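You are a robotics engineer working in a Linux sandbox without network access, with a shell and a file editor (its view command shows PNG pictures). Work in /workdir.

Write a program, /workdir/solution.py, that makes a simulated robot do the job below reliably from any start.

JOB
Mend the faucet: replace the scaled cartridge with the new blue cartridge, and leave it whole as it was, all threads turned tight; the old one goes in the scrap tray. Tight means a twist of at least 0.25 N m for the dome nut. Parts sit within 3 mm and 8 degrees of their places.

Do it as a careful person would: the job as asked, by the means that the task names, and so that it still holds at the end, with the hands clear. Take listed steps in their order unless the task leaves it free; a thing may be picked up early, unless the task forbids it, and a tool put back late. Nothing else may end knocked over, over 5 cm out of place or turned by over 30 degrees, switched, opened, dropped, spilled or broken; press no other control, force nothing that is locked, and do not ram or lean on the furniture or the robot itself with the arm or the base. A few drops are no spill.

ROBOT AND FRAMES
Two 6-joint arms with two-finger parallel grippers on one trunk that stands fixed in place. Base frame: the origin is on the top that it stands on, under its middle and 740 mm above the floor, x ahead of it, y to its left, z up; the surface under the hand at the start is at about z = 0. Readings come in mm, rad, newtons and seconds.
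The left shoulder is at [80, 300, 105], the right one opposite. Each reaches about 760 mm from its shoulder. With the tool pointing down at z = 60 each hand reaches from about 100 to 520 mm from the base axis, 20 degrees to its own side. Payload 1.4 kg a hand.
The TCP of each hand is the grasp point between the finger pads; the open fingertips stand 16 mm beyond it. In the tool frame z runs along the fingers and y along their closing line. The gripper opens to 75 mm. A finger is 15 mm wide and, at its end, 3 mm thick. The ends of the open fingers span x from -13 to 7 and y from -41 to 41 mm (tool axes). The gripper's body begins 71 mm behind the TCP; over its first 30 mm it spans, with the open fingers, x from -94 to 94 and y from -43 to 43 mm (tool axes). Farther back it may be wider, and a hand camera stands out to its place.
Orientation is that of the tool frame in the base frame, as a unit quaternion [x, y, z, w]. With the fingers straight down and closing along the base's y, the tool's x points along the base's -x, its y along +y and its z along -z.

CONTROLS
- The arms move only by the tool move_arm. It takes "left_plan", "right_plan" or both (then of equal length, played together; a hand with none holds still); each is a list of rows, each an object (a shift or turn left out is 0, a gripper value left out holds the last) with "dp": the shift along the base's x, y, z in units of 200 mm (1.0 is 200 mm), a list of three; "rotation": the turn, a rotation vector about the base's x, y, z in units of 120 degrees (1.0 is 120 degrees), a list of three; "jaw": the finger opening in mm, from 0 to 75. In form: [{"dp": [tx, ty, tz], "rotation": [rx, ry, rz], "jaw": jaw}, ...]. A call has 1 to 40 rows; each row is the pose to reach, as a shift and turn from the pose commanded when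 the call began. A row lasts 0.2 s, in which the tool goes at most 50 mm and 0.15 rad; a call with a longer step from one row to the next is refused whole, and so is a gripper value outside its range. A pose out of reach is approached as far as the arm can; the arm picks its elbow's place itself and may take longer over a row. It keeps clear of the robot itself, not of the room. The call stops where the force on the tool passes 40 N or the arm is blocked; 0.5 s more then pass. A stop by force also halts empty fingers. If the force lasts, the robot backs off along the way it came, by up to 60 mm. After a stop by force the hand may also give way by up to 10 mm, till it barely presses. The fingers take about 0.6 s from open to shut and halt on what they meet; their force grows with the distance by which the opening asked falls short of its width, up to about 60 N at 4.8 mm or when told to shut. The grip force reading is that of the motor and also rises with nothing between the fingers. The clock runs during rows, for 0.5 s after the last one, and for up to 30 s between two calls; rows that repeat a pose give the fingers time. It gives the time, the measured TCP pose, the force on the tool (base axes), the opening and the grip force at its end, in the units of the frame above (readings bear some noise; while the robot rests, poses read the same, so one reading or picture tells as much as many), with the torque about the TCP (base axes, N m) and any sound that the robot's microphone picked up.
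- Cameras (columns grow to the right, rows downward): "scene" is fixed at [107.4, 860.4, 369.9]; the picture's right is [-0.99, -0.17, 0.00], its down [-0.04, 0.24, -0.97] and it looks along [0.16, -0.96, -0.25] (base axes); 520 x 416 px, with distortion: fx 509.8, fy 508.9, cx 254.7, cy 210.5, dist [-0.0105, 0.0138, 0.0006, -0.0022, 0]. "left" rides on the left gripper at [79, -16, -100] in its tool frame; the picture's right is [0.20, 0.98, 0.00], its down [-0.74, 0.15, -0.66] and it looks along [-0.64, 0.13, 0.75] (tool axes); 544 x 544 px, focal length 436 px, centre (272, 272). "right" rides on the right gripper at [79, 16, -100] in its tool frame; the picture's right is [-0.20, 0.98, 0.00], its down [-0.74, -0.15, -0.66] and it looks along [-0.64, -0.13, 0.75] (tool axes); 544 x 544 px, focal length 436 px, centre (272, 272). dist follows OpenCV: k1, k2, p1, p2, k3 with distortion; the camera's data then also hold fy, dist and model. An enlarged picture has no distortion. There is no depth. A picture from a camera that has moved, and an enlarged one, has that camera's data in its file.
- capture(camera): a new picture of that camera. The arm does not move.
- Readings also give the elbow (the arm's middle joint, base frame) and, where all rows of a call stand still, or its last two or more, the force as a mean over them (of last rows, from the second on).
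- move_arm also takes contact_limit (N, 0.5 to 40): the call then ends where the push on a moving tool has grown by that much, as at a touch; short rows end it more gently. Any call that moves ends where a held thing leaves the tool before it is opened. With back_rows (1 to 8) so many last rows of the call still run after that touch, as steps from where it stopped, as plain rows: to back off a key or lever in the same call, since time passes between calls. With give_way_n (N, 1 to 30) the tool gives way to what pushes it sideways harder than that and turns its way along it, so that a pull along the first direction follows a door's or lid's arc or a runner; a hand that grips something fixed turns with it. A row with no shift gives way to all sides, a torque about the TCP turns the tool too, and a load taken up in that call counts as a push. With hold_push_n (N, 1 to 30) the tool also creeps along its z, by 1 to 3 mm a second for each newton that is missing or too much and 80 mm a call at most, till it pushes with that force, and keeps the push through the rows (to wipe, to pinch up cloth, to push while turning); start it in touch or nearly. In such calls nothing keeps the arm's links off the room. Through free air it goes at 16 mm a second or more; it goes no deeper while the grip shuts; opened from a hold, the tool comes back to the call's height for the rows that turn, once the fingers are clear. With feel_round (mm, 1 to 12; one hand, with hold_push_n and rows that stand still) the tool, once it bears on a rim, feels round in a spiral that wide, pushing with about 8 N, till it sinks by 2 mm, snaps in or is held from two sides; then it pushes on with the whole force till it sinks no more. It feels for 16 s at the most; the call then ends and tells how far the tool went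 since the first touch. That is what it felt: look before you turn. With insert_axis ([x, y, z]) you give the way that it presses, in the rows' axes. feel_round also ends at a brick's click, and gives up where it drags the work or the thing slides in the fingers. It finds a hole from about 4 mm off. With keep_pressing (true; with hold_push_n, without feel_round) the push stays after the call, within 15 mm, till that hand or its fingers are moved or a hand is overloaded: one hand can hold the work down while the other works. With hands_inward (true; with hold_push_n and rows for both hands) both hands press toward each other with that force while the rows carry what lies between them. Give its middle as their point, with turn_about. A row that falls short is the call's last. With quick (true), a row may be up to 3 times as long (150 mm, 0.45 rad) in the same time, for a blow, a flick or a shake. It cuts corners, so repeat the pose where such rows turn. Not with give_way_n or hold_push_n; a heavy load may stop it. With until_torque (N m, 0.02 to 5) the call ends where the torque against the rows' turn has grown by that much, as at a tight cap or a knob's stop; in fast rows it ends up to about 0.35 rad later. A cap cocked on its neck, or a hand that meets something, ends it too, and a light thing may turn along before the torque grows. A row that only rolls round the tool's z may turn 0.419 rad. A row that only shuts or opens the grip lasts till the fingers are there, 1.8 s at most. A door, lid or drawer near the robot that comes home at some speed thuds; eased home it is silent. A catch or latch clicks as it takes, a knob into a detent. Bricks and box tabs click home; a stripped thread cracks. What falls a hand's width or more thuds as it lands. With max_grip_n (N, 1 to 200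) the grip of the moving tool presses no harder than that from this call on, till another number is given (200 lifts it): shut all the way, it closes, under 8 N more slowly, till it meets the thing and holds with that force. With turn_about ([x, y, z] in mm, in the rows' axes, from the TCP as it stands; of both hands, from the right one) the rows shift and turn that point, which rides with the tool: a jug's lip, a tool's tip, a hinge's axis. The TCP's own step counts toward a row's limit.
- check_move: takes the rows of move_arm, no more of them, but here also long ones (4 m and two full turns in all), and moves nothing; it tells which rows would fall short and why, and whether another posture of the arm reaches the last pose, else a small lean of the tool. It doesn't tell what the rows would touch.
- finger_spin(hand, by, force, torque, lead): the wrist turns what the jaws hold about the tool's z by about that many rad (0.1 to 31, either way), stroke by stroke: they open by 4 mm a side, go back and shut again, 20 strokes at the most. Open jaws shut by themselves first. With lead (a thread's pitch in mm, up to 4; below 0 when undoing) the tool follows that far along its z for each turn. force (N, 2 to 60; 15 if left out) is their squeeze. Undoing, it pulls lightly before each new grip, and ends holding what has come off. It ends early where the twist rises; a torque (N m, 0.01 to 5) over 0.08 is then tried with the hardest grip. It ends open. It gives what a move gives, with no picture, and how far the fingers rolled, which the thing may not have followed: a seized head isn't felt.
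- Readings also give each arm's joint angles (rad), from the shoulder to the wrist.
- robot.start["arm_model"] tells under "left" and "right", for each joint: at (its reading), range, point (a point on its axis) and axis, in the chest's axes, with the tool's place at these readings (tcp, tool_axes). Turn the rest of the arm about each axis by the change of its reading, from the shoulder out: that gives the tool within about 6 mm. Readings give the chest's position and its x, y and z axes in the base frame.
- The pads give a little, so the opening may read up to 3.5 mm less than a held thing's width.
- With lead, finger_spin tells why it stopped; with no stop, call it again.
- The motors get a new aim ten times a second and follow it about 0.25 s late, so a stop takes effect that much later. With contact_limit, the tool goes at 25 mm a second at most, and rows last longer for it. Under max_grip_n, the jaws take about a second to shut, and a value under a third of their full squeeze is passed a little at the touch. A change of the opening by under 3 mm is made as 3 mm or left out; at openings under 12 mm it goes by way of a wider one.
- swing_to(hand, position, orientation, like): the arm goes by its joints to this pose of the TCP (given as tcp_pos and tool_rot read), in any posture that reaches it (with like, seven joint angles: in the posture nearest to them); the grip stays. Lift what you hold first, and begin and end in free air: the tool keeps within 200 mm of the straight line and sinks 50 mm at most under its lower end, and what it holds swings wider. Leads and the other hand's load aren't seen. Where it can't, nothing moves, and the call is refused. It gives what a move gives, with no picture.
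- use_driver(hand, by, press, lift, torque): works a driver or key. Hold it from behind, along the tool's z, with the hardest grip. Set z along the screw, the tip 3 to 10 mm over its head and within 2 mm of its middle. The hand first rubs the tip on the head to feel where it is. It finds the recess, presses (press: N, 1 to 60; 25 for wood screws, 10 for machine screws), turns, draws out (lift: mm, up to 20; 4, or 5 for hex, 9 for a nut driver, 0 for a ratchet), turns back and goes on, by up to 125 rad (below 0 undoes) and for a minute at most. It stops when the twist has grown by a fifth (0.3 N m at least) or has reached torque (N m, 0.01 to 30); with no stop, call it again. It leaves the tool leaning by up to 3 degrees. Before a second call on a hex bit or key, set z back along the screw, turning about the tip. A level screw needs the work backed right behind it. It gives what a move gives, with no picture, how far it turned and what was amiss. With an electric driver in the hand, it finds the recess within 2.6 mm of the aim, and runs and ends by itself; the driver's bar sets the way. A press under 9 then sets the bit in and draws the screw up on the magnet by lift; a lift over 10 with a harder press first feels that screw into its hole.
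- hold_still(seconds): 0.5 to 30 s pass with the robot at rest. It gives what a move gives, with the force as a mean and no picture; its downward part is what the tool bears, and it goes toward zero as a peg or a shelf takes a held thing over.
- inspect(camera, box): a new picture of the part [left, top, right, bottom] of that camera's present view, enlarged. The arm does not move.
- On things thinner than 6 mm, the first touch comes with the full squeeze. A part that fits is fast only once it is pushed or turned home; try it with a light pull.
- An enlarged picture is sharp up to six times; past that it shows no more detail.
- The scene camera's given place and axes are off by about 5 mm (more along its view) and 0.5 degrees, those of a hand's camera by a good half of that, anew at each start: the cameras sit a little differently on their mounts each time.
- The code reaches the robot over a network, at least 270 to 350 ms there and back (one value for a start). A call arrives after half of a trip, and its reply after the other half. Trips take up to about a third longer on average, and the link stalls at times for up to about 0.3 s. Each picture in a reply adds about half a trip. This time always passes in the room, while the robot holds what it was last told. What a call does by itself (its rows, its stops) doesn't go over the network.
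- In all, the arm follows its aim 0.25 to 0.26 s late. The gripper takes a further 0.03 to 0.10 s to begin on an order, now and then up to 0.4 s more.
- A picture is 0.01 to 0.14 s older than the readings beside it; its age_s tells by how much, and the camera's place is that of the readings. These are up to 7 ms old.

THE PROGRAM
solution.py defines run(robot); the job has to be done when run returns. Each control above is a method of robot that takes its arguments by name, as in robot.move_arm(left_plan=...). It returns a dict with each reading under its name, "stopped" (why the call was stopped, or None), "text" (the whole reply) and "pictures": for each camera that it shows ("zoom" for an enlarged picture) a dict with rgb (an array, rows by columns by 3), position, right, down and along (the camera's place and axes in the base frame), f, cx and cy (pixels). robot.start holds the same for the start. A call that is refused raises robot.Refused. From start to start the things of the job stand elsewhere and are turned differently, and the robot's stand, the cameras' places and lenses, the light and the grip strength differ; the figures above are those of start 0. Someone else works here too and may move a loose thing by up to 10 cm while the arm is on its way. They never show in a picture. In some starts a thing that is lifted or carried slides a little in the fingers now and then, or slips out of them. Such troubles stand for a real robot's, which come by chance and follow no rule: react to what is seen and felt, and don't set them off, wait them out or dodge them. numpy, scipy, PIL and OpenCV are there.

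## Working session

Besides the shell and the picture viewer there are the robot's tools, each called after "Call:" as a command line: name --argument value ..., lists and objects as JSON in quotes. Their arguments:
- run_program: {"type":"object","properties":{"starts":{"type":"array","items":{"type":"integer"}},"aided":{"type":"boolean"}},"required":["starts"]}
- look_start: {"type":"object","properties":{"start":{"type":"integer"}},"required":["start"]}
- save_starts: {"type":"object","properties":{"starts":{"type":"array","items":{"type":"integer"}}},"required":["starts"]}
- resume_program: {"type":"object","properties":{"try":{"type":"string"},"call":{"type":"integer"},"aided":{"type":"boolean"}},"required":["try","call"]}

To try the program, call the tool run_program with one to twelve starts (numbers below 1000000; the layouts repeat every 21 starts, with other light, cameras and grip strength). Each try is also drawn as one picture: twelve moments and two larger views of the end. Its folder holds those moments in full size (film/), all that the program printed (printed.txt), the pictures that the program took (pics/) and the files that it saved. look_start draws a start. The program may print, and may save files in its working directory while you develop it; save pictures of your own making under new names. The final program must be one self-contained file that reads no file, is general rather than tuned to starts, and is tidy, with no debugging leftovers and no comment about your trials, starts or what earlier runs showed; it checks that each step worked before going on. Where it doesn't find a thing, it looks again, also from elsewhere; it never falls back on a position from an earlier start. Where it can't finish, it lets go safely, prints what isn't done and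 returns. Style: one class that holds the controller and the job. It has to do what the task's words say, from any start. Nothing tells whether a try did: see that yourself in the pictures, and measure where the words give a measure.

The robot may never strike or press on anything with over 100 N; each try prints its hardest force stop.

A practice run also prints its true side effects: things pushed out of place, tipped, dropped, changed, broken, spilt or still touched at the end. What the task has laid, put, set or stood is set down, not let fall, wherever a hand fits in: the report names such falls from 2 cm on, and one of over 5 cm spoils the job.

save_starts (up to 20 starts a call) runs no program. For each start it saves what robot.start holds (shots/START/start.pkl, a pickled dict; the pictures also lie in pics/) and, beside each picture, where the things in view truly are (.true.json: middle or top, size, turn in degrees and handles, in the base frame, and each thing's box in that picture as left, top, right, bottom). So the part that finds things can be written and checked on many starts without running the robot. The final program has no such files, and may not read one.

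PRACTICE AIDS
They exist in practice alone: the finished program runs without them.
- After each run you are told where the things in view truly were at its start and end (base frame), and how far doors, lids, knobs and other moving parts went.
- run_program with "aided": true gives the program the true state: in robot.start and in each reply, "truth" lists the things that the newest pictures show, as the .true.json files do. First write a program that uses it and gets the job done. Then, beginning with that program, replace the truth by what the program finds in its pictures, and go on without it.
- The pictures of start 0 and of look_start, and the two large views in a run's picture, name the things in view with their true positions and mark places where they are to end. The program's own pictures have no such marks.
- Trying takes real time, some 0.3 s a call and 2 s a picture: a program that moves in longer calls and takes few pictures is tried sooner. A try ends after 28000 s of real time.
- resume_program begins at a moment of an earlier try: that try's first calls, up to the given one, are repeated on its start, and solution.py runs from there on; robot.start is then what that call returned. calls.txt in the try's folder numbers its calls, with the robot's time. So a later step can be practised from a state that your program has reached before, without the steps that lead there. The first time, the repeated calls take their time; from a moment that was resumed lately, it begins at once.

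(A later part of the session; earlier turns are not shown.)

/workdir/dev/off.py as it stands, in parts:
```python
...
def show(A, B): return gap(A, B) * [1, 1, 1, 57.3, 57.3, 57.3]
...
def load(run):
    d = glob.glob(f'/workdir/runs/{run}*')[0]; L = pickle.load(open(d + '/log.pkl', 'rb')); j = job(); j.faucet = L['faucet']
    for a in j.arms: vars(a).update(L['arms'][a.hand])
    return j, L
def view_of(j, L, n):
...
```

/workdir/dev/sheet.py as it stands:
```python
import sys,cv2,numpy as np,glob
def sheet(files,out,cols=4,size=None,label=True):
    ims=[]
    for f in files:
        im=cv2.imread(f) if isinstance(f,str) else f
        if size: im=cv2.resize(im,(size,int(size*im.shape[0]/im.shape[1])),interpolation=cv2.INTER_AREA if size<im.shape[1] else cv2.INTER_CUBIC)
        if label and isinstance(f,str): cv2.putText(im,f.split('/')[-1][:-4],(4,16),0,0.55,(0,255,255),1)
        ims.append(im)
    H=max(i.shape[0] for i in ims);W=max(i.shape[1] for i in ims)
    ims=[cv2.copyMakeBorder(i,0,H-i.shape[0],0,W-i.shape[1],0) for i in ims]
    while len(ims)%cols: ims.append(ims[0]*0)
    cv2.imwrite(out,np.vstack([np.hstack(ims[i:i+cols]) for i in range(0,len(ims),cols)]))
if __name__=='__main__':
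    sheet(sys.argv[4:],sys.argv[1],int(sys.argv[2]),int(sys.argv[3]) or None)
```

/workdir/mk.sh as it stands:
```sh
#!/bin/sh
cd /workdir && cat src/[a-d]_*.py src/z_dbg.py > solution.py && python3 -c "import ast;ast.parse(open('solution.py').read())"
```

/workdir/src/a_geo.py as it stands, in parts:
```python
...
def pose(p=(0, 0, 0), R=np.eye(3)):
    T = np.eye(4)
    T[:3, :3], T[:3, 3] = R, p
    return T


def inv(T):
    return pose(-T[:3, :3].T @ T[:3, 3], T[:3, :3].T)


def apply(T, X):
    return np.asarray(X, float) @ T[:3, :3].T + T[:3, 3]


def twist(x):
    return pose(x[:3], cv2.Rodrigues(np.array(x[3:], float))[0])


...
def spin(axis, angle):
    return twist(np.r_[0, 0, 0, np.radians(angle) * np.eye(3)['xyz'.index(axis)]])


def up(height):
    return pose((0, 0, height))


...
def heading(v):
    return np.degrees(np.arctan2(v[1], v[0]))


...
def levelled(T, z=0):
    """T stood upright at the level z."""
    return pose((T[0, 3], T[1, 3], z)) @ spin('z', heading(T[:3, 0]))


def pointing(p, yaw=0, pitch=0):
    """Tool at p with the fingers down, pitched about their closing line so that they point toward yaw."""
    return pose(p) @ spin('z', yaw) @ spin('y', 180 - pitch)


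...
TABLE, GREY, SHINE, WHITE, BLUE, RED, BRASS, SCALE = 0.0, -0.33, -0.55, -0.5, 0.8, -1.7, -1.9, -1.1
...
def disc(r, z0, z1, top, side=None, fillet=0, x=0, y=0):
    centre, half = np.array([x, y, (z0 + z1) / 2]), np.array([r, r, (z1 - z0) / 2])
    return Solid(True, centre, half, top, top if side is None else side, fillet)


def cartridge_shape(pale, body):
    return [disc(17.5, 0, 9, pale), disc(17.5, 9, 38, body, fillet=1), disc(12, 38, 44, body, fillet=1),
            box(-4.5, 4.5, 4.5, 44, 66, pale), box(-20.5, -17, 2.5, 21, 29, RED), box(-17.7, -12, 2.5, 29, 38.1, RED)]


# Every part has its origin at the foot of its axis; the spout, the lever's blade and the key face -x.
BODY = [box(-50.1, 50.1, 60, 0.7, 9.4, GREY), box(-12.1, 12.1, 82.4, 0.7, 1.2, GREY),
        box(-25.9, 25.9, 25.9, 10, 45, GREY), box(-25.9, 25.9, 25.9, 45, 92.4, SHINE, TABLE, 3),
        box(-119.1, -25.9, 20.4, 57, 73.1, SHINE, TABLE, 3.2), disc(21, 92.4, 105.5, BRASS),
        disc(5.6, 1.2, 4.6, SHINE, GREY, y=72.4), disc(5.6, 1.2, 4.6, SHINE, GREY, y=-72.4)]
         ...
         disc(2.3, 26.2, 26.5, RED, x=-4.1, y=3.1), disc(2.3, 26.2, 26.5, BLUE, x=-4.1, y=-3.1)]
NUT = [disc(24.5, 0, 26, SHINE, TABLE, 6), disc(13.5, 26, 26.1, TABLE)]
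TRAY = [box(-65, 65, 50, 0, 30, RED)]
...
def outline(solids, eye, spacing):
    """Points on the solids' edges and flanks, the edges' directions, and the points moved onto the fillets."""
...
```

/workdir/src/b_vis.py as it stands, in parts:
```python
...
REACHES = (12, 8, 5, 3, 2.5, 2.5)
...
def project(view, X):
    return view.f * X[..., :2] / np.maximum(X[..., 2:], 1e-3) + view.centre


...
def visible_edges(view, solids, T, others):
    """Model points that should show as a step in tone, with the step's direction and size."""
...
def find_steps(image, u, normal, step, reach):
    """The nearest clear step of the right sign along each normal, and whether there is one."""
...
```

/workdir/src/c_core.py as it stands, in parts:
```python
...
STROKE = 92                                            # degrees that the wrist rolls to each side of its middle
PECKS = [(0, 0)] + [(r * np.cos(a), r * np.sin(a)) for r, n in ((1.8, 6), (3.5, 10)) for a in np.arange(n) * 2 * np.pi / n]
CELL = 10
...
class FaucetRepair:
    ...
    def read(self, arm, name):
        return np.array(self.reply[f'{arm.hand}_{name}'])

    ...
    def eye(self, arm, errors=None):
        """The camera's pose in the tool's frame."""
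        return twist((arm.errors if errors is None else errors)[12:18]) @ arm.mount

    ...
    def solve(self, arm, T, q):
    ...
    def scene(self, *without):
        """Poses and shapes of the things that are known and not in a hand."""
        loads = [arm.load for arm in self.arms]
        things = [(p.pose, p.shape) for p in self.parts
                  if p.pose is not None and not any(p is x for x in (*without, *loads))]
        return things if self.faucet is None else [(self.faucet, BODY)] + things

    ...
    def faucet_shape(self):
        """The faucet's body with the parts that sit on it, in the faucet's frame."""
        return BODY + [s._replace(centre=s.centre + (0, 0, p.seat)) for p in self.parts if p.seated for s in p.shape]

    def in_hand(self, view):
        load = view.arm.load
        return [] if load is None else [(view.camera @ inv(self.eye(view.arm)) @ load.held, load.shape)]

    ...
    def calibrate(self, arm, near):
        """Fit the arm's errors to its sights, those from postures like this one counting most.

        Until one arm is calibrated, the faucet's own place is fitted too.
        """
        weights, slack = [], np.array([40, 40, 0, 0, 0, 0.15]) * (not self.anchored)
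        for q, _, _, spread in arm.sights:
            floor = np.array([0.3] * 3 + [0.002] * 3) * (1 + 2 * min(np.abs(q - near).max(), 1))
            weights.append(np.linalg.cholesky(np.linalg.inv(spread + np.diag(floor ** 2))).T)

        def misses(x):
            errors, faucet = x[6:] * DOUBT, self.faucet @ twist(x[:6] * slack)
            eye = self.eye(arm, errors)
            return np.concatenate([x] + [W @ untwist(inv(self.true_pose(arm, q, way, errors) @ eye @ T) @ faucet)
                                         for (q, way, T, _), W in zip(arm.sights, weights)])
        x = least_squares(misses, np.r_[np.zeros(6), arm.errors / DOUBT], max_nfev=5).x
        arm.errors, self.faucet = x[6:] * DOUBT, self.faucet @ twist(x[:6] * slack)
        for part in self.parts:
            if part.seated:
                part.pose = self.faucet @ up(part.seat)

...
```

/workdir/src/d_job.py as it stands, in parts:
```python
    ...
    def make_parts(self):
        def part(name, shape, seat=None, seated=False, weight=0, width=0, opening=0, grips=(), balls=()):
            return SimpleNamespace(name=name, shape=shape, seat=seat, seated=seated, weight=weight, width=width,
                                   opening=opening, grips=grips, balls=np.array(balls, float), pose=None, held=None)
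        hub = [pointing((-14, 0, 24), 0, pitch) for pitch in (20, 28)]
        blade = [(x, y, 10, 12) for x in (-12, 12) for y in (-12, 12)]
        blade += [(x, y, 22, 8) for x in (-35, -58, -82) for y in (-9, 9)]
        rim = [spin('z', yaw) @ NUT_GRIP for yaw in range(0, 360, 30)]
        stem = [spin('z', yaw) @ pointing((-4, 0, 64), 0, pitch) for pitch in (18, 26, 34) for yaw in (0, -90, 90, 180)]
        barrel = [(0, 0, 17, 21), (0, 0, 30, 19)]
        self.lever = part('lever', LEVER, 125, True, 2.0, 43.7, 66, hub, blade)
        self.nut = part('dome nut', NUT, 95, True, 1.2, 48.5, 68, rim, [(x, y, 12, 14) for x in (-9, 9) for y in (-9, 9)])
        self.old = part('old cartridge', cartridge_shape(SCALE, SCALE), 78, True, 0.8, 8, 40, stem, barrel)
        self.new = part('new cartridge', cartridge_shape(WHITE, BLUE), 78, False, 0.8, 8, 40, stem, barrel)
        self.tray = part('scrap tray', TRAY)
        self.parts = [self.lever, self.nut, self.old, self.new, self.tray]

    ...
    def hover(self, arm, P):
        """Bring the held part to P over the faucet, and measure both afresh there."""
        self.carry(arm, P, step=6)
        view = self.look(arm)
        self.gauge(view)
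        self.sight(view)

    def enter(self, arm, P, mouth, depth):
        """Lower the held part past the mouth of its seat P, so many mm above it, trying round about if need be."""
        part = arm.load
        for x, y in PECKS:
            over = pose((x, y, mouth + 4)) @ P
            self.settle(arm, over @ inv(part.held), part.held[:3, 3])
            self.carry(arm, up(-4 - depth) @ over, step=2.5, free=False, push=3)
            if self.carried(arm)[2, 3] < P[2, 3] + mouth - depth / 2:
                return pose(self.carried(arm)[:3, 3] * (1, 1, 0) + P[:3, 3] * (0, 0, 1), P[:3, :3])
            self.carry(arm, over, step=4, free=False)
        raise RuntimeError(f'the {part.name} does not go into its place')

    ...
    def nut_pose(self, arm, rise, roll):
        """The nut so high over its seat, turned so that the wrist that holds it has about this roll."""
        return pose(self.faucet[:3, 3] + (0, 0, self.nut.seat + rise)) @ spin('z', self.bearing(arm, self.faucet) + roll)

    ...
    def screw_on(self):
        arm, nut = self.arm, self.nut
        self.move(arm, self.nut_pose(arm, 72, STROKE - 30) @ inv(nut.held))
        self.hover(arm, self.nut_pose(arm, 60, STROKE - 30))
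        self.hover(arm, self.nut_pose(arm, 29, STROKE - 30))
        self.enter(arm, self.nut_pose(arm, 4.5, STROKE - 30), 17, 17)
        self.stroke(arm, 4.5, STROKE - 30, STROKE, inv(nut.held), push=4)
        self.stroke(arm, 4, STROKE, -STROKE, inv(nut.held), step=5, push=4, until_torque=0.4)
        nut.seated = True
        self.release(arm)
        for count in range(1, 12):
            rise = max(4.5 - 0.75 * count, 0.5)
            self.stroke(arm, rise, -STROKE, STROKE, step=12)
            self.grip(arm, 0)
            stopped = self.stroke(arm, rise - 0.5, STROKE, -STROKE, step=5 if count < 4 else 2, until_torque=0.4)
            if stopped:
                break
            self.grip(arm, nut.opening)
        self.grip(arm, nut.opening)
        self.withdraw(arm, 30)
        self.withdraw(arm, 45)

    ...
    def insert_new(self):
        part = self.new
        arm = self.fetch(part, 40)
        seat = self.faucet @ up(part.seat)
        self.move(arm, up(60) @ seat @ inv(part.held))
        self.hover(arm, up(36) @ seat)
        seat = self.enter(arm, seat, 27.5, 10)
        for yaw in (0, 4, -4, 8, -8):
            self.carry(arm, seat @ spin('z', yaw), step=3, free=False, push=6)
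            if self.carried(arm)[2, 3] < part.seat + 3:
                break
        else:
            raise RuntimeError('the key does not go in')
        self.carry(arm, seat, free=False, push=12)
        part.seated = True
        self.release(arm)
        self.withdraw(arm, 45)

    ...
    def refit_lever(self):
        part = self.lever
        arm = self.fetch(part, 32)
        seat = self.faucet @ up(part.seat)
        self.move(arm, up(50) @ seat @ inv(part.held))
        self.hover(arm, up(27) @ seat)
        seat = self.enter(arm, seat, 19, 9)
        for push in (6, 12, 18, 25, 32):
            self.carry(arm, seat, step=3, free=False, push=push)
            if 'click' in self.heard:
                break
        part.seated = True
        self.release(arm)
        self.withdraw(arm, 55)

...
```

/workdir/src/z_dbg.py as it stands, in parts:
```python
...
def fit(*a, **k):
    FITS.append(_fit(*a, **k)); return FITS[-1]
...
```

```bash
cd /workdir && sed -n '/> insert_new/,$p' runs/022_start21/dbg.txt | cut -c1-230
```

```text
> insert_new 122 t=323.6
> fetch 122 t=323.6 new cartridge
> locate 122 t=323.6 new cartridge
  spot 124 new cartridge True [(226, 0.87, 0.08)] (array([215.2, 296.8,  -0. ]), 'err [-0.4  3.1 -0. ] yaw 2 tilt 0/0')
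> pick_up 124 t=331.9 new cartridge
  spot 127 new cartridge True [(205, 0.83, 0.07)] (array([215.6, 292.3,  -1.2]), 'err [ 0.  -1.4 -1.2] yaw -0 tilt 0/0')
  spot 129 new cartridge True [(199, 0.81, 0.06)] (array([214.9, 291.8,  -0.5]), 'err [-0.7 -1.9 -0.5] yaw -0 tilt 0/0')
    settle 0 [0.3 1.5 0.2] 130 l tool [-80.2 197.5  63.7] yaw 91 tilt 161.9 F [1.  0.8 0.9] tz -0.03 w 40.0 g 0.0
  gauge 132 new cartridge 138 0.75 [-0.7  0.2 -0.9 -0.1 -0.1  0.1] err [ 0.5 -2.3  0.5] yaw -0 tilt 0/0
  gauge 136 new cartridge 130 0.71 [-0.  -0.  -0.4 -0.  -0.4 -0. ] err [-1.1 -3.6 -0.1] yaw -1 tilt 1/0
  sight 136 l True 91 0.59 [-0.6 -1.  -0.3  0.3  0.5 -0.4]
> enter 136 t=357.7
    settle 4 [ 0.   0.5 -1.3] 144 l load [  0.    0.5 108.2] yaw 0 tilt 0.3 F [ 3.  -1.2  0.7] tz -0.01 w 8.0 g 59.8 | true [ -0.5   4.  109. ] yaw 0 tilt 1
    go 145 l load [ -0.7   1.1 105.6] yaw 0 tilt 1.1 F [ 1.7 -0.4  8.6] tz -0.06 w 8.0 g 59.9 | true [ -1.5   5.  107. ] yaw 0 tilt 1 {'push': 3} lag5 1
    go 146 l load [ -1.4   1.7 112. ] yaw 0 tilt 0.5 F [-0.6  0.9 -2.2] tz -0.01 w 8.0 g 60.0 | true [ -2.5   5.  113. ] yaw 0 tilt 1  lag5 1
    settle 3 [-0.1 -0.5  0.3] 152 l load [  1.7  -0.5 109.8] yaw 0 tilt 0.1 F [ 2.4 -0.7  0.7] tz 0.01 w 8.0 g 59.7 | true [  1.5   3.  110. ] yaw 0 tilt 1
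    go 153 l load [ -0.    0.9 105.5] yaw 0 tilt 1.3 F [ 1.  -1.3  8.7] tz 0.00 w 8.0 g 60.3 | true [ -0.5   5.  107. ] yaw 0 tilt 1 {'push': 3} lag5 -6
    go 154 l load [ -0.9   2.8 110.3] yaw 0 tilt 0.4 F [-1.5  0.4 -1.9] tz 0.00 w 8.0 g 59.7 | true [ -1.5   5.  112. ] yaw 0 tilt 1  lag5 -5
    settle 2 [-0.7  0.3 -1.3] 158 l load [  0.2   1.8 108.2] yaw -0 tilt 0.3 F [ 1.3 -1.5  1. ] tz -0.03 w 8.0 g 59.8 | true [ -0.5   4.  109. ] yaw 0 tilt 1
    go 159 l load [ -0.8   2.6 105.6] yaw -0 tilt 0.9 F [ 1.  -1.1  8.1] tz -0.01 w 8.0 g 59.8 | true [ -1.5   6.  107. ] yaw 0 tilt 1 {'push': 3} lag5 8
    go 160 l load [ -1.    1.9 111.8] yaw -0 tilt 0.5 F [-3.4  0.6 -2.6] tz 0.03 w 8.0 g 60.3 | true [ -1.5   5.  113. ] yaw 0 tilt 1  lag5 7
    settle 1 [ 0.3 -0.1 -0.4] 162 l load [ -0.6   1.4 109.1] yaw 0 tilt 0.3 F [ 2.7 -0.9  1. ] tz -0.01 w 8.0 g 59.7 | true [ -0.5   5.  110. ] yaw 1 tilt 1
    go 163 l load [ -1.6   2.2 106. ] yaw 0 tilt 1.1 F [1.6 0.4 8.3] tz -0.01 w 8.0 g 60.0 | true [ -2.5   6.  107. ] yaw 1 tilt 1 {'push': 3} lag5 -2
    go 164 l load [ -2.1   2.6 111.7] yaw 0 tilt 0.6 F [-2.3  1.6 -2.5] tz 0.00 w 8.0 g 60.1 | true [ -2.5   6.  113. ] yaw 1 tilt 0  lag5 -2
    settle 4 [-0.4 -0.4 -1.8] 172 l load [ -2.2  -0.4 107.7] yaw -0 tilt 0.3 F [ 1.9 -2.4  1.7] tz 0.03 w 8.0 g 60.3 | true [ -3.5   2.  108. ] yaw 0 tilt 1
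    go 173 l load [ -2.7  -0.4 105.6] yaw 0 tilt 1.2 F [ 1.5 -0.5  9.5] tz -0.01 w 8.0 g 59.9 | true [ -4.5   3.  107. ] yaw 0 tilt 1 {'push': 3} lag5 -4
    go 174 l load [ -2.2  -0.8 111.3] yaw -0 tilt 0.5 F [-2.2  0.9 -2. ] tz -0.01 w 8.0 g 59.6 | true [ -2.5   2.  112. ] yaw 0 tilt 1  lag5 -7
    settle 5 [-0.9 -0.1 -0.5] 184 l load [ -1.8  -1.6 109. ] yaw -0 tilt 0.2 F [ 1.9 -1.6  1.9] tz 0.04 w 8.0 g 60.0 | true [ -2.5   1.  110. ] yaw 0 tilt 1
    go 185 l load [ -3.1  -0.6 105.6] yaw 0 tilt 1.3 F [ 0.2 -0.9  9.6] tz 0.01 w 8.0 g 60.0 | true [ -4.5   2.  107. ] yaw 0 tilt 1 {'push': 3} lag5 1
    go 186 l load [ -3.1   0.1 111.4] yaw 0 tilt 0.3 F [-2.3  0.5 -2.9] tz 0.02 w 8.0 g 59.9 | true [ -4.5   2.  113. ] yaw 0 tilt 1  lag5 -2
    settle 5 [ 0.9 -0.6 -0.1] 196 l load [  1.8  -2.1 109.4] yaw 0 tilt 0.1 F [ 2.4 -1.6  1.7] tz -0.03 w 8.0 g 59.7 | true [  1.5   2.  109. ] yaw 0 tilt 1
    go 197 l load [  0.6  -0.4 105.2] yaw 0 tilt 1.3 F [ 0.  -0.2  9.1] tz -0.01 w 8.0 g 60.3 | true [ -0.5   3.  107. ] yaw 0 tilt 1 {'push': 3} lag5 -2
    go 198 l load [ -0.2   0.3 112.3] yaw 0 tilt 0.3 F [-2.5  1.5 -2.3] tz -0.01 w 8.0 g 59.9 | true [ -0.5   3.  114. ] yaw 0 tilt 1  lag5 -1
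    settle 1 [0.  0.  0.3] 200 l load [  3.5   0.  109.8] yaw -0 tilt 0.1 F [ 2.5 -1.7  1.6] tz 0.03 w 8.0 g 59.9 | true [  2.5   3.  110. ] yaw 0 tilt 1
    go 201 l load [  1.3   0.8 104.9] yaw -0 tilt 1.2 F [ 1.6 -0.1  8.5] tz -0.04 w 8.0 g 60.1 | true [  0.5   4.  107. ] yaw 0 tilt 1 {'push': 3} lag5 12
    go 202 l load [  0.9   1.8 112.2] yaw -0 tilt 0.3 F [-2.1  1.3 -3.1] tz -0.01 w 8.0 g 60.0 | true [ -0.5   5.  113. ] yaw 0 tilt 1  lag5 3
    settle 4 [ 0.2 -0.2  0.9] 210 l load [  3.    1.8 110.4] yaw 0 tilt 0.1 F [ 2.  -1.   1.9] tz -0.02 w 8.0 g 59.9 | true [  2.5   5.  111. ] yaw 0 tilt 1
    go 211 l load [  1.5   3.  105.5] yaw 0 tilt 1.3 F [ 1.1 -0.2  9. ] tz 0.01 w 8.0 g 60.3 | true [  0.5   6.  107. ] yaw 0 tilt 1 {'push': 3} lag5 0
    go 212 l load [  1.4   3.5 111.4] yaw 0 tilt 0.4 F [-2.1  1.6 -2.3] tz -0.03 w 8.0 g 60.3 | true [  0.5   6.  113. ] yaw 0 tilt 1  lag5 1
    settle 2 [ 0.2 -0.2 -1.1] 216 l load [  1.2   3.1 108.4] yaw -0 tilt 0.2 F [ 1.9 -2.1  1.1] tz 0.05 w 8.0 g 60.5 | true [ -0.5   6.  109. ] yaw 0 tilt 1
    go 217 l load [  0.3   3.2 105.4] yaw 0 tilt 1.1 F [1.  0.1 9.5] tz -0.01 w 8.0 g 60.2 | true [ -0.5   7.  107. ] yaw 0 tilt 1 {'push': 3} lag5 0
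    go 218 l load [ -0.2   3.9 111.4] yaw -0 tilt 0.2 F [-2.1  0.8 -2. ] tz 0.00 w 8.0 g 60.0 | true [ -1.5   7.  113. ] yaw 0 tilt 1  lag5 -2
    settle 3 [ 0.1 -0.3 -0.9] 224 l load [ -1.    3.  108.6] yaw -0 tilt 0.2 F [ 3.1 -2.4  1.6] tz 0.02 w 8.0 g 59.8 | true [ -2.5   6.  109. ] yaw 0 tilt 1
    go 225 l load [ -2.3   3.2 105.2] yaw -0 tilt 1.4 F [ 1.4 -0.8 11. ] tz -0.01 w 8.0 g 60.1 | true [ -3.5   7.  107. ] yaw 0 tilt 1 {'push': 3} lag5 -1
    go 226 l load [ -2.5   4.1 111.6] yaw -0 tilt 0.4 F [-2.7  1.4 -2.2] tz 0.01 w 8.0 g 60.3 | true [ -3.5   7.  113. ] yaw 0 tilt 1  lag5 -4
    settle 1 [ 0.1 -0.1 -0.9] 228 l load [ -2.8   1.9 108.6] yaw 0 tilt 0.4 F [ 2.4 -1.7  1.8] tz 0.09 w 8.0 g 60.2 | true [ -3.5   4.  110. ] yaw 0 tilt 1
    go 229 l load [ -3.7   1.8 105.7] yaw 0 tilt 1.3 F [ 1.1 -0.9  8.5] tz 0.02 w 8.0 g 59.8 | true [ -5.5   5.  107. ] yaw 0 tilt 1 {'push': 3} lag5 -7
    go 230 l load [ -4.2   3.2 111.7] yaw -0 tilt 0.4 F [-1.7  0.7 -2.8] tz 0.02 w 8.0 g 60.2 | true [ -5.5   6.  113. ] yaw 0 tilt 1  lag5 -6
    settle 1 [-0.5  0.6 -0.5] 232 l load [ -4.    0.6 109. ] yaw 0 tilt 0.1 F [ 1.5 -1.7  0.8] tz 0.06 w 8.0 g 60.2 | true [ -5.5   3.  109. ] yaw 0 tilt 1
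    go 233 l load [ -5.9   0.1 105.5] yaw 0 tilt 1.3 F [-0.6 -0.5  9. ] tz 0.00 w 8.0 g 60.4 | true [ -6.5   4.  107. ] yaw 0 tilt 1 {'push': 3} lag5 -3
    go 234 l load [ -5.7   1.4 111.2] yaw 0 tilt 0.3 F [-0.9  0.5 -2.6] tz 0.00 w 8.0 g 60.0 | true [ -6.5   4.  112. ] yaw 0 tilt 1  lag5 -5
    settle 4 [-0.8  0.2  0. ] 242 l load [ -3.7  -1.8 109.5] yaw -0 tilt 0.3 F [ 1.8 -1.   1.1] tz -0.01 w 8.0 g 59.7 | true [ -3.5   2.  110. ] yaw 0 tilt 1
    go 243 l load [ -4.9  -0.2 105.5] yaw 0 tilt 1.0 F [1.4 1.2 9.6] tz -0.03 w 8.0 g 59.6 | true [ -6.5   3.  107. ] yaw 0 tilt 1 {'push': 3} lag5 3
    go 244 l load [ -3.5  -1.5 111.6] yaw 0 tilt 0.2 F [-1.2  2.1 -2.6] tz 0.01 w 8.0 g 59.4 | true [ -3.5   1.  113. ] yaw 0 tilt 1  lag5 -2
    settle 3 [0.1 0.3 0.6] 250 l load [ -1.   -3.  110.1] yaw 0 tilt 0.1 F [ 1.4 -0.9  1. ] tz 0.02 w 8.0 g 60.2 | true [ -2.5  -1.  111. ] yaw 0 tilt 1
    go 251 l load [ -2.8  -3.5 105.5] yaw 0 tilt 1.2 F [ 1.1 -0.3  9.4] tz -0.02 w 8.0 g 59.6 | true [ -3.5   1.  107. ] yaw 0 tilt 1 {'push': 3} lag5 0
    go 252 l load [ -0.7  -4.4 111.4] yaw 0 tilt 0.6 F [-1.9  0.4 -2.8] tz 0.04 w 8.0 g 60.0 | true [ -1.5  -1.  112. ] yaw 0 tilt 1  lag5 -5
    settle 2 [-0.1 -0.7 -0.9] 256 l load [  1.   -4.1 108.6] yaw -0 tilt 0.2 F [ 1.5 -2.3  0.4] tz 0.00 w 8.0 g 60.1 | true [  0.5  -2.  110. ] yaw 0 tilt 1
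    go 257 l load [-0.4 -3.5 90.1] yaw -0 tilt 0.9 F [ 2.  -2.2  0.8] tz -0.01 w 8.0 g 60.1 | true [-0.5 -1.  91. ] yaw 0 tilt 2 {'push': 3} lag5 5
    go 258 l load [-0.2 -3.8 77. ] yaw -0 tilt 0.2 F [ 2.8 -0.2  5. ] tz -0.05 w 8.0 g 60.2 | true [-0.5  0.  78. ] yaw 0 tilt 1 {'push': 6} lag5 15
    go 259 l load [-1.2 -4.1 76.5] yaw -0 tilt 0.1 F [1.3 0.6 8.1] tz -0.01 w 8.0 g 59.8 | true [-0.5  0.  78. ] yaw 0 tilt 1 {'push': 12} lag5 14
> refit_nut 262 t=555.9
> locate 262 t=555.9 dome nut
  spot 264 dome nut False [(59, 0.26, 0.08), (62, 0.27, 0.08)] 
  spot 266 dome nut False [(80, 0.36, 0.05), (80, 0.36, 0.06)] 
  spot 268 dome nut True [(122, 0.55, 0.04)] (array([160.7,  10.4,  -0. ]), 'err [ 0.2 -1.2 -0. ] yaw -59 tilt 0/0')
> pick_up 268 t=572.0 dome nut
  spot 270 dome nut True [(125, 0.55, 0.04)] (array([158.9,  11.7,  -0. ]), 'err [-1.6  0.1 -0. ] yaw -64 tilt 0/0')
  spot 272 dome nut False [(111, 0.5, 0.04), (112, 0.5, 0.05)] 
X pick_up 272: LookupError('the dome nut is not where it was')
Traceback (most recent call last):
  File "solution.py", line 1305, in run
    j.work(); print('END', j.n, j.reply['t'])
    ~~~~~~^^
  File "solution.py", line 1217, in work
    step()
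    ~~~~^^
  File "solution.py", line 1291, in f
    try: return getattr(FaucetRepair, name)(self, *a, **k)
                ~~~~~~~~~~~~~~~~~~~~~~~~~~~^^^^^^^^^^^^^^^
  File "solution.py", line 1196, in refit_nut
    self.pick_up(self.arm, self.nut, NUT_GRIP)
    ~~~~~~~~~~~~^^^^^^^^^^^^^^^^^^^^^^^^^^^^^^
  File "solution.py", line 1291, in f
    try: return getattr(FaucetRepair, name)(self, *a, **k)
                ~~~~~~~~~~~~~~~~~~~~~~~~~~~^^^^^^^^^^^^^^^
  File "solution.py", line 1003, in pick_up
    raise LookupError(f'the {part.name} is not where it was')
LookupError: the dome nut is not where it was
```

```bash
cd /workdir && cat >> dev/off.py <<'E'
def draw(v, fits, box=None, k=3):
    box = box or (0, 0, 544, 544); x0, y0, x1, y1 = box
    im = cv2.resize(np.ascontiguousarray(v.rgb[y0:y1, x0:x1, ::-1]), None, fx=k, fy=k, interpolation=cv2.INTER_CUBIC)
    im = np.clip(im * 1.5, 0, 255).astype(np.uint8)
    for f in fits:
        if not f.count: continue
        u = project(v, apply(inv(v.camera) @ f.pose, f.points))
        for p, g in zip(u, f.good): cv2.circle(im, tuple(int(round(t * 16)) for t in ((p - (x0, y0) + .5) * k - .5)), 16, (0, 255, 0) if g else (0, 0, 255), -1, cv2.LINE_AA, 4)
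    return im
E
cat > dev/t11.py <<'E'
from off import *
j, L = load('022')
v = view_of(j, L, 136); a = v.arm; part = a.load
tool = v.camera @ inv(j.eye(a))
f1 = fit(v, part.shape, tool @ part.held, [2.5, 1, 2.5, .006, .025, .012], j.scene(), REACHES[1:], inv(part.held))
f2 = fit(v, j.faucet_shape(), j.faucet, [3] * 3 + [.02] * 3, j.in_hand(v), REACHES[2:])
print(v.f, show(inv(f2.pose) @ f1.pose, np.eye(4)), v.rec['truth']['blue cartridge'])
cv2.imwrite('/tmp/a.png', draw(v, [f1, f2], (60, 0, 500, 400), 3))
E
cd dev && python3 t11.py
```

```text
435.8 [  0.4   2.5 114.4  -0.7  -0.1   0.9] {'name': 'blue cartridge', 'centre': [315.0, 104.0, 147.0], 'size': [35.0, 38.0, 66.0], 'yaw': -89.0, 'tilt': 0, 'foot_top_z': [114.0, 181.0]}
```

View /tmp/a.png

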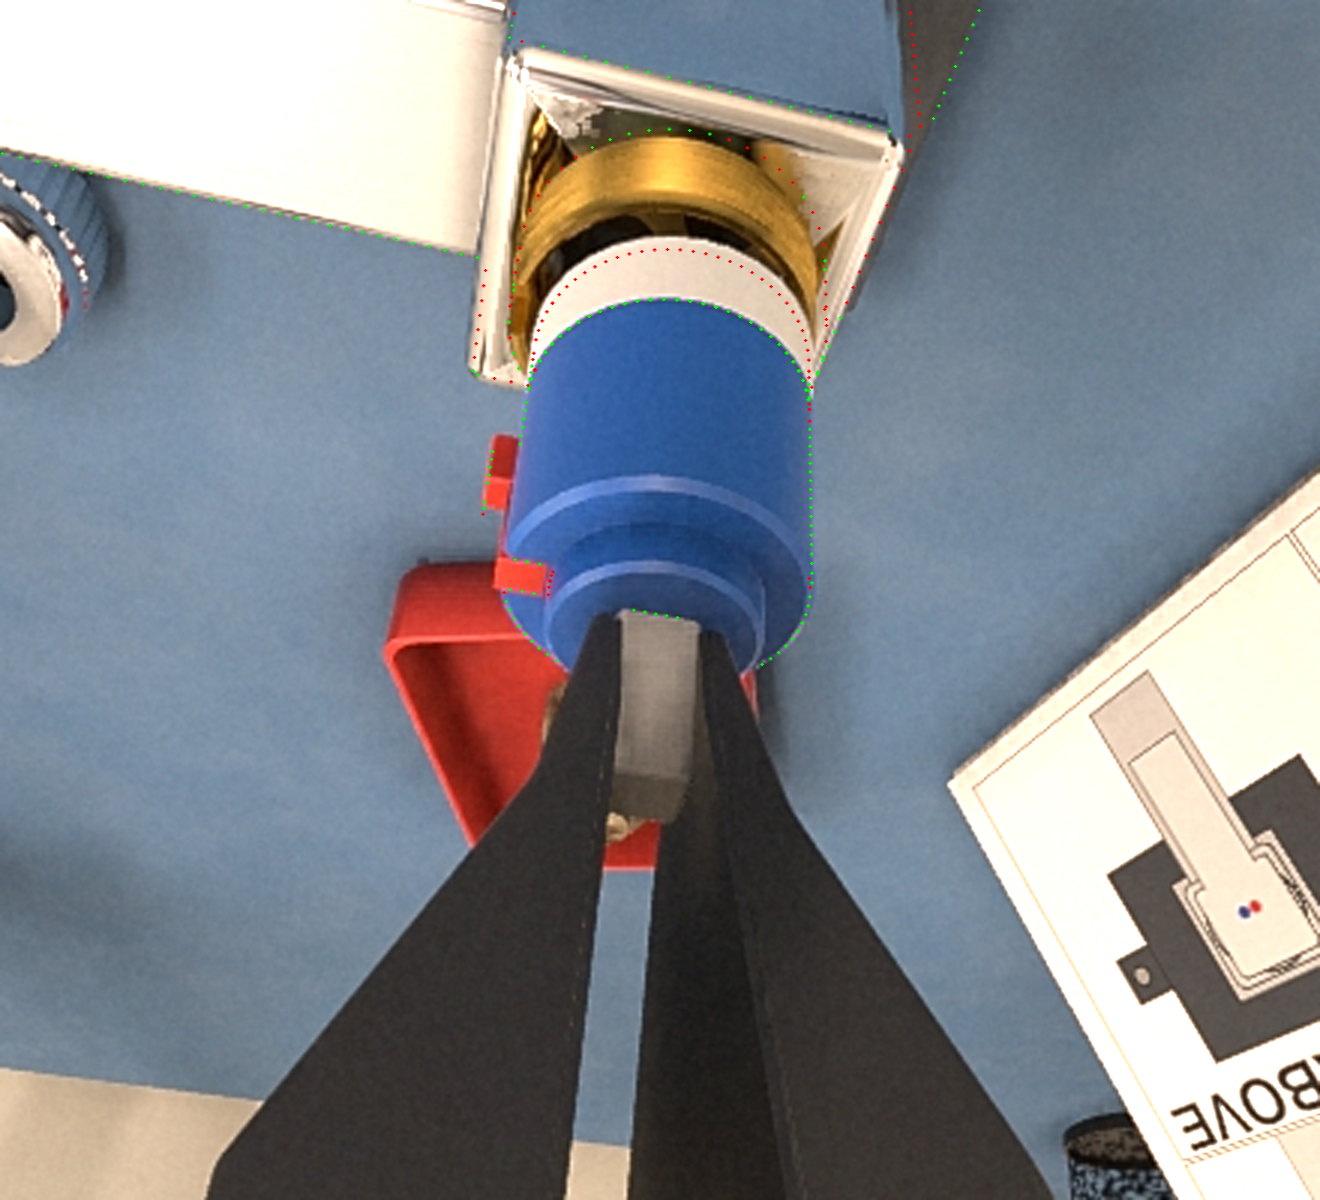

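```bash
cd /workdir && cat > dev/t12.py <<'E'
from off import *
from sheet import sheet
j, L = load('022')
print([(v['n'], v['tag']) for v in L['views']])
ims = []
for n in [v['n'] for v in L['views'] if v['n'] >= 262 or (v['load'] and v['load'][0] == 'dome nut')]:
    v = view_of(j, L, n); p = j.nut
    T = p.pose if v.arm.load is None else v.camera @ inv(j.eye(v.arm)) @ p.held
    f = fit(v, p.shape, T, [12, 12, 2, .01, .01, .3], j.scene(p))
    u = project(v, apply(inv(v.camera) @ f.pose, (0, 0, 13))); z = apply(inv(v.camera) @ f.pose, (0, 0, 13))[2]; r = int(40 * 436 / z); x, y = np.clip(u.astype(int), r, 544 - r)
    im = draw(v, [f], (x - r, y - r, x + r, y + r), 4); ims.append(cv2.resize(im, (440, 440), interpolation=cv2.INTER_AREA))
    t = np.clip((v.tone[y - r:y + r, x - r:x + r] + 1) * 170, 0, 255).astype(np.uint8)
    if n in (266, 270, 272): ims.append(cv2.cvtColor(cv2.resize(t, (440, 440)), cv2.COLOR_GRAY2BGR))
sheet(ims, '/tmp/a.png', 3)
E
cd dev && python3 t12.py
```

```text
[(6, 'survey'), (9, 'survey'), (11, 'survey'), (13, 'survey'), (15, 'survey'), (17, 'survey'), (19, 'survey'), (21, 'survey'), (23, 'survey'), (25, 'survey'), (27, 'survey'), (29, 'survey'), (31, 'survey'), (33, 'room_for'), (35, 'take_from_seat'), (37, 'take_from_seat'), (42, 'set_down'), (49, 'room_for'), (53, 'unscrew'), (55, 'unscrew'), (57, 'unscrew'), (96, 'set_down'), (104, 'take_from_seat'), (106, 'take_from_seat'), (113, 'locate'), (115, 'locate'), (117, 'set_down'), (124, 'locate'), (127, 'pick_up'), (129, 'pick_up'), (132, 'pick_up'), (136, 'insert_new'), (264, 'locate'), (266, 'locate'), (268, 'locate'), (270, 'pick_up'), (272, 'pick_up')]
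```

View /tmp/a.png

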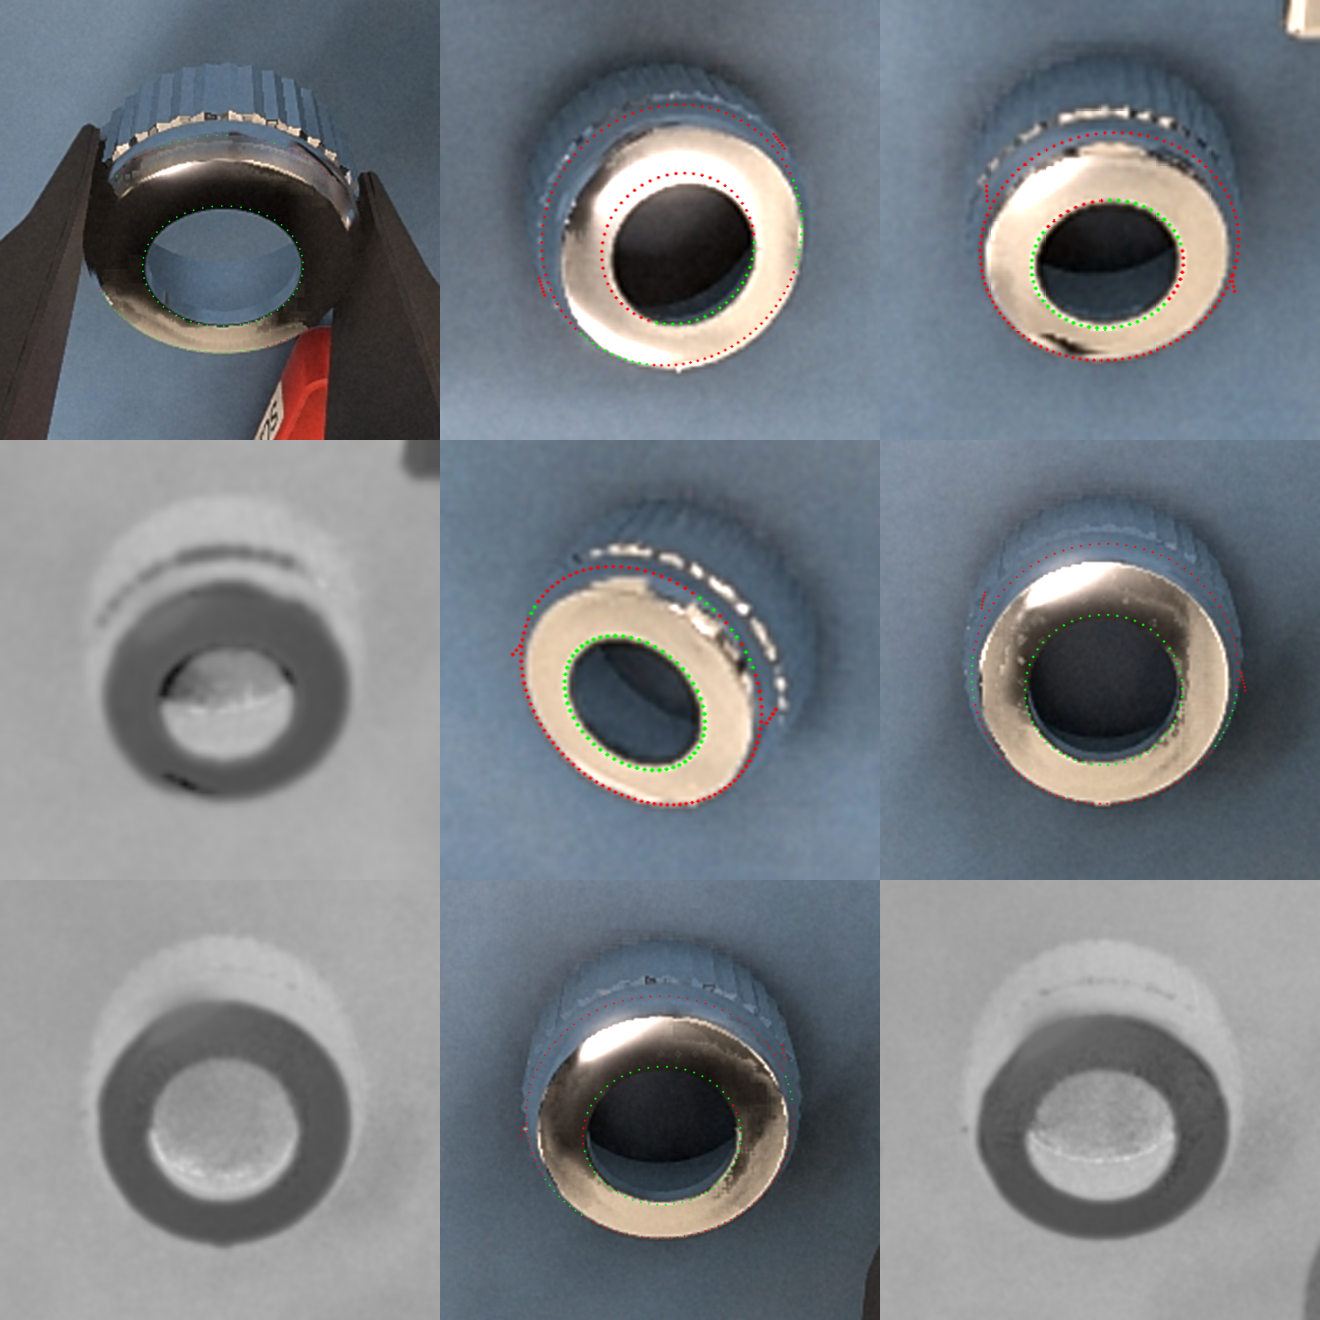

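```bash
cd /workdir && cat > dev/shape.py <<'E'
"""refine shape parameters over views"""
from off import *
def marks(solids, eye, spacing):
    """solid index, unit coordinates of outline points"""
    idx, units = [], []
    for i, s in enumerate(solids):
        X = outline([s], eye, spacing)[0]; idx += [i] * len(X); units.append((X - s.centre) / s.half)
    return np.array(idx), np.vstack(units)
def place(solids, idx, unit, eye):
    c = np.array([s.centre for s in solids])[idx]; h = np.array([s.half for s in solids])[idx]; r = np.array([s.round for s in solids])[idx]; fl = np.array([s.fillet for s in solids])[idx]
    X = c + unit * h; out = np.where(r[:, None], unit, np.trunc(unit * (1 + 1e-9))) * (1, 1, 0)
    a = (np.arctan2(((eye - X) * out).sum(1), (eye - X)[:, 2]) + 1.8)[:, None] / 2
    return X + fl[:, None] * (unit[:, 2:] > 1 - 1e-9) * ((np.sin(a) - 1) * out + (np.cos(a) - 1) * (0, 0, 1))
def refine(make, p0, ps, items, reaches=(6, 5, 3, 2.5, 2.5), spacing=1.5):
    """items: (view, T prior, spread, others, about, extra solids)"""
    p = np.array(p0, float); xs = np.zeros((len(items), 6))
    def P(it, x): return it[1] @ it[4] @ twist(x * it[2]) @ inv(it[4])
    for reach in reaches:
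        S0 = make(p); data = []
        for it, x in zip(items, xs):
            v = it[0]; seen = inv(v.camera); T = seen @ P(it, x); eye = inv(T)[:3, 3]; S = S0 + it[5]
            sp = 2.5 if len(S) > len(BODY) - 1 else 1.5
            X, normal, step = visible_edges(v, S, T, [(seen @ Q, W) for Q, W in it[3]])
            idx, unit = marks(S, eye, sp); k = cdist(X, place(S, idx, unit, eye)).argmin(1) if len(X) else np.zeros(0, int)
            at, found = find_steps(v.tone, project(v, apply(T, X)), normal, step, reach)
            data.append((idx[k][found], unit[k][found], at[found], normal[found], eye, seen, len(X)))
        def res1(pp, it, x, d): return ((d[2] - project(it[0], apply(d[5] @ P(it, x), place(make(pp) + it[5], d[0], d[1], d[4])))) * d[3]).sum(1)
        for _ in range(4):
            n = len(p); H = np.diag(1 / np.array(ps, float) ** 2); g = -(p - p0) / np.array(ps, float) ** 2; back = []
            for it, x, d in zip(items, xs, data):
                r = res1(p, it, x, d); w = 1 / (1 + (r / max(.7, reach / 3)) ** 2) ** 2 / 1.5 ** 2
                A = np.array([(res1(p + 1e-3 * e, it, x, d) - r) / 1e-3 for e in np.eye(n)]).T
                B = np.array([(res1(p, it, x + 1e-3 * e, d) - r) / 1e-3 for e in np.eye(6)]).T
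                C = np.linalg.inv(B.T @ (w[:, None] * B) + np.eye(6)); E = A.T @ (w[:, None] * B); gb = -B.T @ (w * r) - x
                H += A.T @ (w[:, None] * A) - E @ C @ E.T; g += -A.T @ (w * r) - E @ C @ gb; back.append((C, E, gb))
            dp = np.linalg.solve(H, g); p = p + dp
            xs = xs + np.array([C @ (gb - E.T @ dp) for C, E, gb in back])
    shares = [(np.abs(res1(p, it, x, d)) < 1.2).sum() / max(d[6], 1) for it, x, d in zip(items, xs, data)]
    print('p ', p.round(2).tolist()); print('sd', np.sqrt(np.diag(np.linalg.inv(H))).round(2).tolist()); print('share', np.round(shares, 2).tolist())
    return p, [P(it, x) for it, x in zip(items, xs)]
E
cat > dev/t13.py <<'E'
from shape import *
j, L = load('022'); I = np.eye(4)
items = []
for n in (264, 266, 268, 270, 272):
    v = view_of(j, L, n); T = pose((160, 11, 0)); T = fit(v, NUT, T, [6, 6, 1, .01, .01, .1]).pose
    items.append((v, levelled(T), np.array([5, 5, 1, .01, .01, .01]), j.scene(j.nut), I, []))
nut = lambda p: [disc(24.5, 0, 16, TABLE), disc(p[0], 16, 26, SHINE, TABLE, p[1]), disc(p[2], 26, 26.1, TABLE)]
refine(nut, [23, 7, 13], [2, 3, 1], items, (8, 6, 4, 3, 2.5))
items = []
for n in (19, 124, 127, 129):
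    v = view_of(j, L, n); T = fit(v, j.new.shape, pose((215, 294, 0)), [6, 6, 1, .01, .01, .1]).pose
    items.append((v, levelled(T), np.array([5, 5, 1.5, .01, .01, .1]), j.scene(j.new), I, []))
for n in (132, 136):
    v = view_of(j, L, n); T = v.camera @ inv(j.eye(v.arm)) @ j.new.held
    items.append((v, T, np.array([3, 1, 3, .01, .02, .02]), j.scene(j.new), inv(j.new.held), []))
def cart(p, pale=WHITE, body=BLUE):
    return [disc(p[0], 0, p[1], pale), disc(p[2], p[1], p[3], body, fillet=1), disc(p[4], p[3], p[5], body, fillet=1),
            box(-p[6], p[6], p[6], p[5], p[7], pale), box(-p[8], -17, p[9], p[10], p[11], RED), box(-p[12], -12, p[13], p[11], p[14], RED)]
refine(cart, [17.5, 10.5, 17.5, 38, 12, 44, 4.5, 66, 20.5, 2.5, 21, 29, 17.7, 2.5, 38.1], [.5, 2, .1, 2, 1, 2, .3, .5, 1, 1, 3, 3, 1, 1, 2], items)
E
cd dev && python3 t13.py
```

```text
p  [21.92, 0.43, 12.69]
sd [0.09, 0.26, 0.06]
share [0.64, 0.66, 0.68, 1.0, 0.87]
p  [17.43, 11.66, 17.42, 39.59, 12.22, 45.58, 4.57, 65.78, 20.32, 2.26, 21.36, 29.56, 17.83, 2.67, 39.91]
sd [0.08, 0.17, 0.06, 0.26, 0.18, 0.3, 0.07, 0.32, 0.12, 0.92, 2.88, 2.34, 0.18, 0.18, 0.35]
share [0.87, 0.99, 0.99, 0.98, 0.95, 0.88]
```

```bash
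cd /workdir && python3 - <<'E'
def sub(f, a, b, n=1):
    s=open(f).read(); assert a in s, (f, a); open(f,'w').write(s.replace(a,b))
g='/workdir/src/a_geo.py'; c='/workdir/src/c_core.py'; d='/workdir/src/d_job.py'
s=open(g).read(); a=s.index("    return [disc(17.5, 0, 9, pale)"); b=s.index("# Every part has")
s=s[:a]+"""    return [disc(17.5, 0, 11.8, pale), disc(17.5, 11.8, 39.8, body, fillet=1), disc(12.2, 39.8, 45.8, body, fillet=1),
            box(-4.6, 4.6, 4.6, 45.8, 66, pale), box(-20.4, -17, 2.5, 21.5, 29.5, RED), box(-17.9, -12, 2.6, 29.5, 40.1, RED)]


"""+s[b:]
open(g,'w').write(s)
sub(g,"NUT = [disc(24.5, 0, 26, SHINE, TABLE, 6), disc(13.5, 26, 26.1, TABLE)]","NUT = [disc(24.5, 0, 16, TABLE), disc(22, 16, 25.9, SHINE, TABLE, 0.5), disc(12.9, 25.9, 26, TABLE)]")
sub(c,"(1 + 2 * min(np.abs(q - near).max(), 1))","(1 + 7 * min(np.abs(q - near).max(), 1))")
sub(c,"PECKS = [(0, 0)] + [(r * np.cos(a), r * np.sin(a)) for r, n in ((1.8, 6), (3.5, 10)) for a in np.arange(n) * 2 * np.pi / n]",
"""# Where to try a part that misses its seat: along the camera's line of sight, where it judges worst, and across it.
PECKS = sorted(((1.7 * (i + k % 2 / 2), 1.5 * k) for i in range(-3, 4) for k in range(-2, 3)),
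               key=lambda p: np.hypot(p[0], 1.6 * p[1]))[:21]""")
sub(d,"pointing((-4, 0, 64), 0, pitch)","pointing((-4, 0, 66.5), 0, pitch)")
sub(d,"""        for x, y in PECKS:
            over = pose((x, y, mouth + 4)) @ P
""","""        facing = spin('z', heading(self.tool(arm)[:3, 0]))
        for x, y in PECKS:
            over = pose(apply(facing, (x, y, mouth + 4))) @ P
""")
sub(d,"step=2.5, free=False, push=3)","step=2.5, free=False)")
sub(d,"""        self.hover(arm, up(36) @ seat)
        seat = self.enter(arm, seat, 27.5, 10)""","""        self.hover(arm, up(58) @ seat)
        self.hover(arm, up(36) @ seat)
        seat = self.enter(arm, seat, 28, 10)""")
sub(d,"""        self.hover(arm, up(27) @ seat)""","""        self.hover(arm, up(48) @ seat)
        self.hover(arm, up(27) @ seat)""")
sub(d,"self.hover(arm, self.nut_pose(arm, 29, STROKE - 30))","self.hover(arm, self.nut_pose(arm, 32, STROKE - 30))")
sub(d,"STROKE - 30), 17, 17)","STROKE - 30), 19, 19)")
E
./mk.sh
```

```text
(no output)
```

Call:
run_program --starts '[21]' --aided true

```text
start 21: the program ran to its end; ended at 618 s after 234 calls; force stops 0; side effects: none; picture: runs/023_start21/film.png
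truly, at the start (base frame, mm): blue cartridge middle [234.0, 294.0, 33.0], turned -89.0 degrees; dome nut middle [315.0, 100.0, 108.0], turned -90.0 degrees; lever handle middle [282.0, 100.0, 138.0], turned -90.0 degrees; scrap tray middle [338.0, -122.0, 15.0], turned -71.0 degrees; leaflet middle [594.0, 56.0, 133.0], turned -101.0 degrees; pen pot middle [710.0, -450.0, 49.0], turned -90.0 degrees; tool box lid middle [699.0, 590.0, 167.0], turned to -0.0 degrees (shut 0.0, open 105.0); tool box middle [700.0, 590.0, 62.0], turned -90.0 degrees
truly, at the end (base frame, mm): dome nut middle [315.0, 100.0, 108.0], turned -119.0 degrees; lever handle middle [282.0, 100.0, 138.0], turned -90.0 degrees; scaled cartridge middle [335.0, -125.0, 37.0], turned -149.0 degrees
truly, parts that move: tool box lid turns from 0 (shut) to 105 (open) degrees: -0 at the start, -0 to -0 on the way, -0 at the end
END 234 617.7
```

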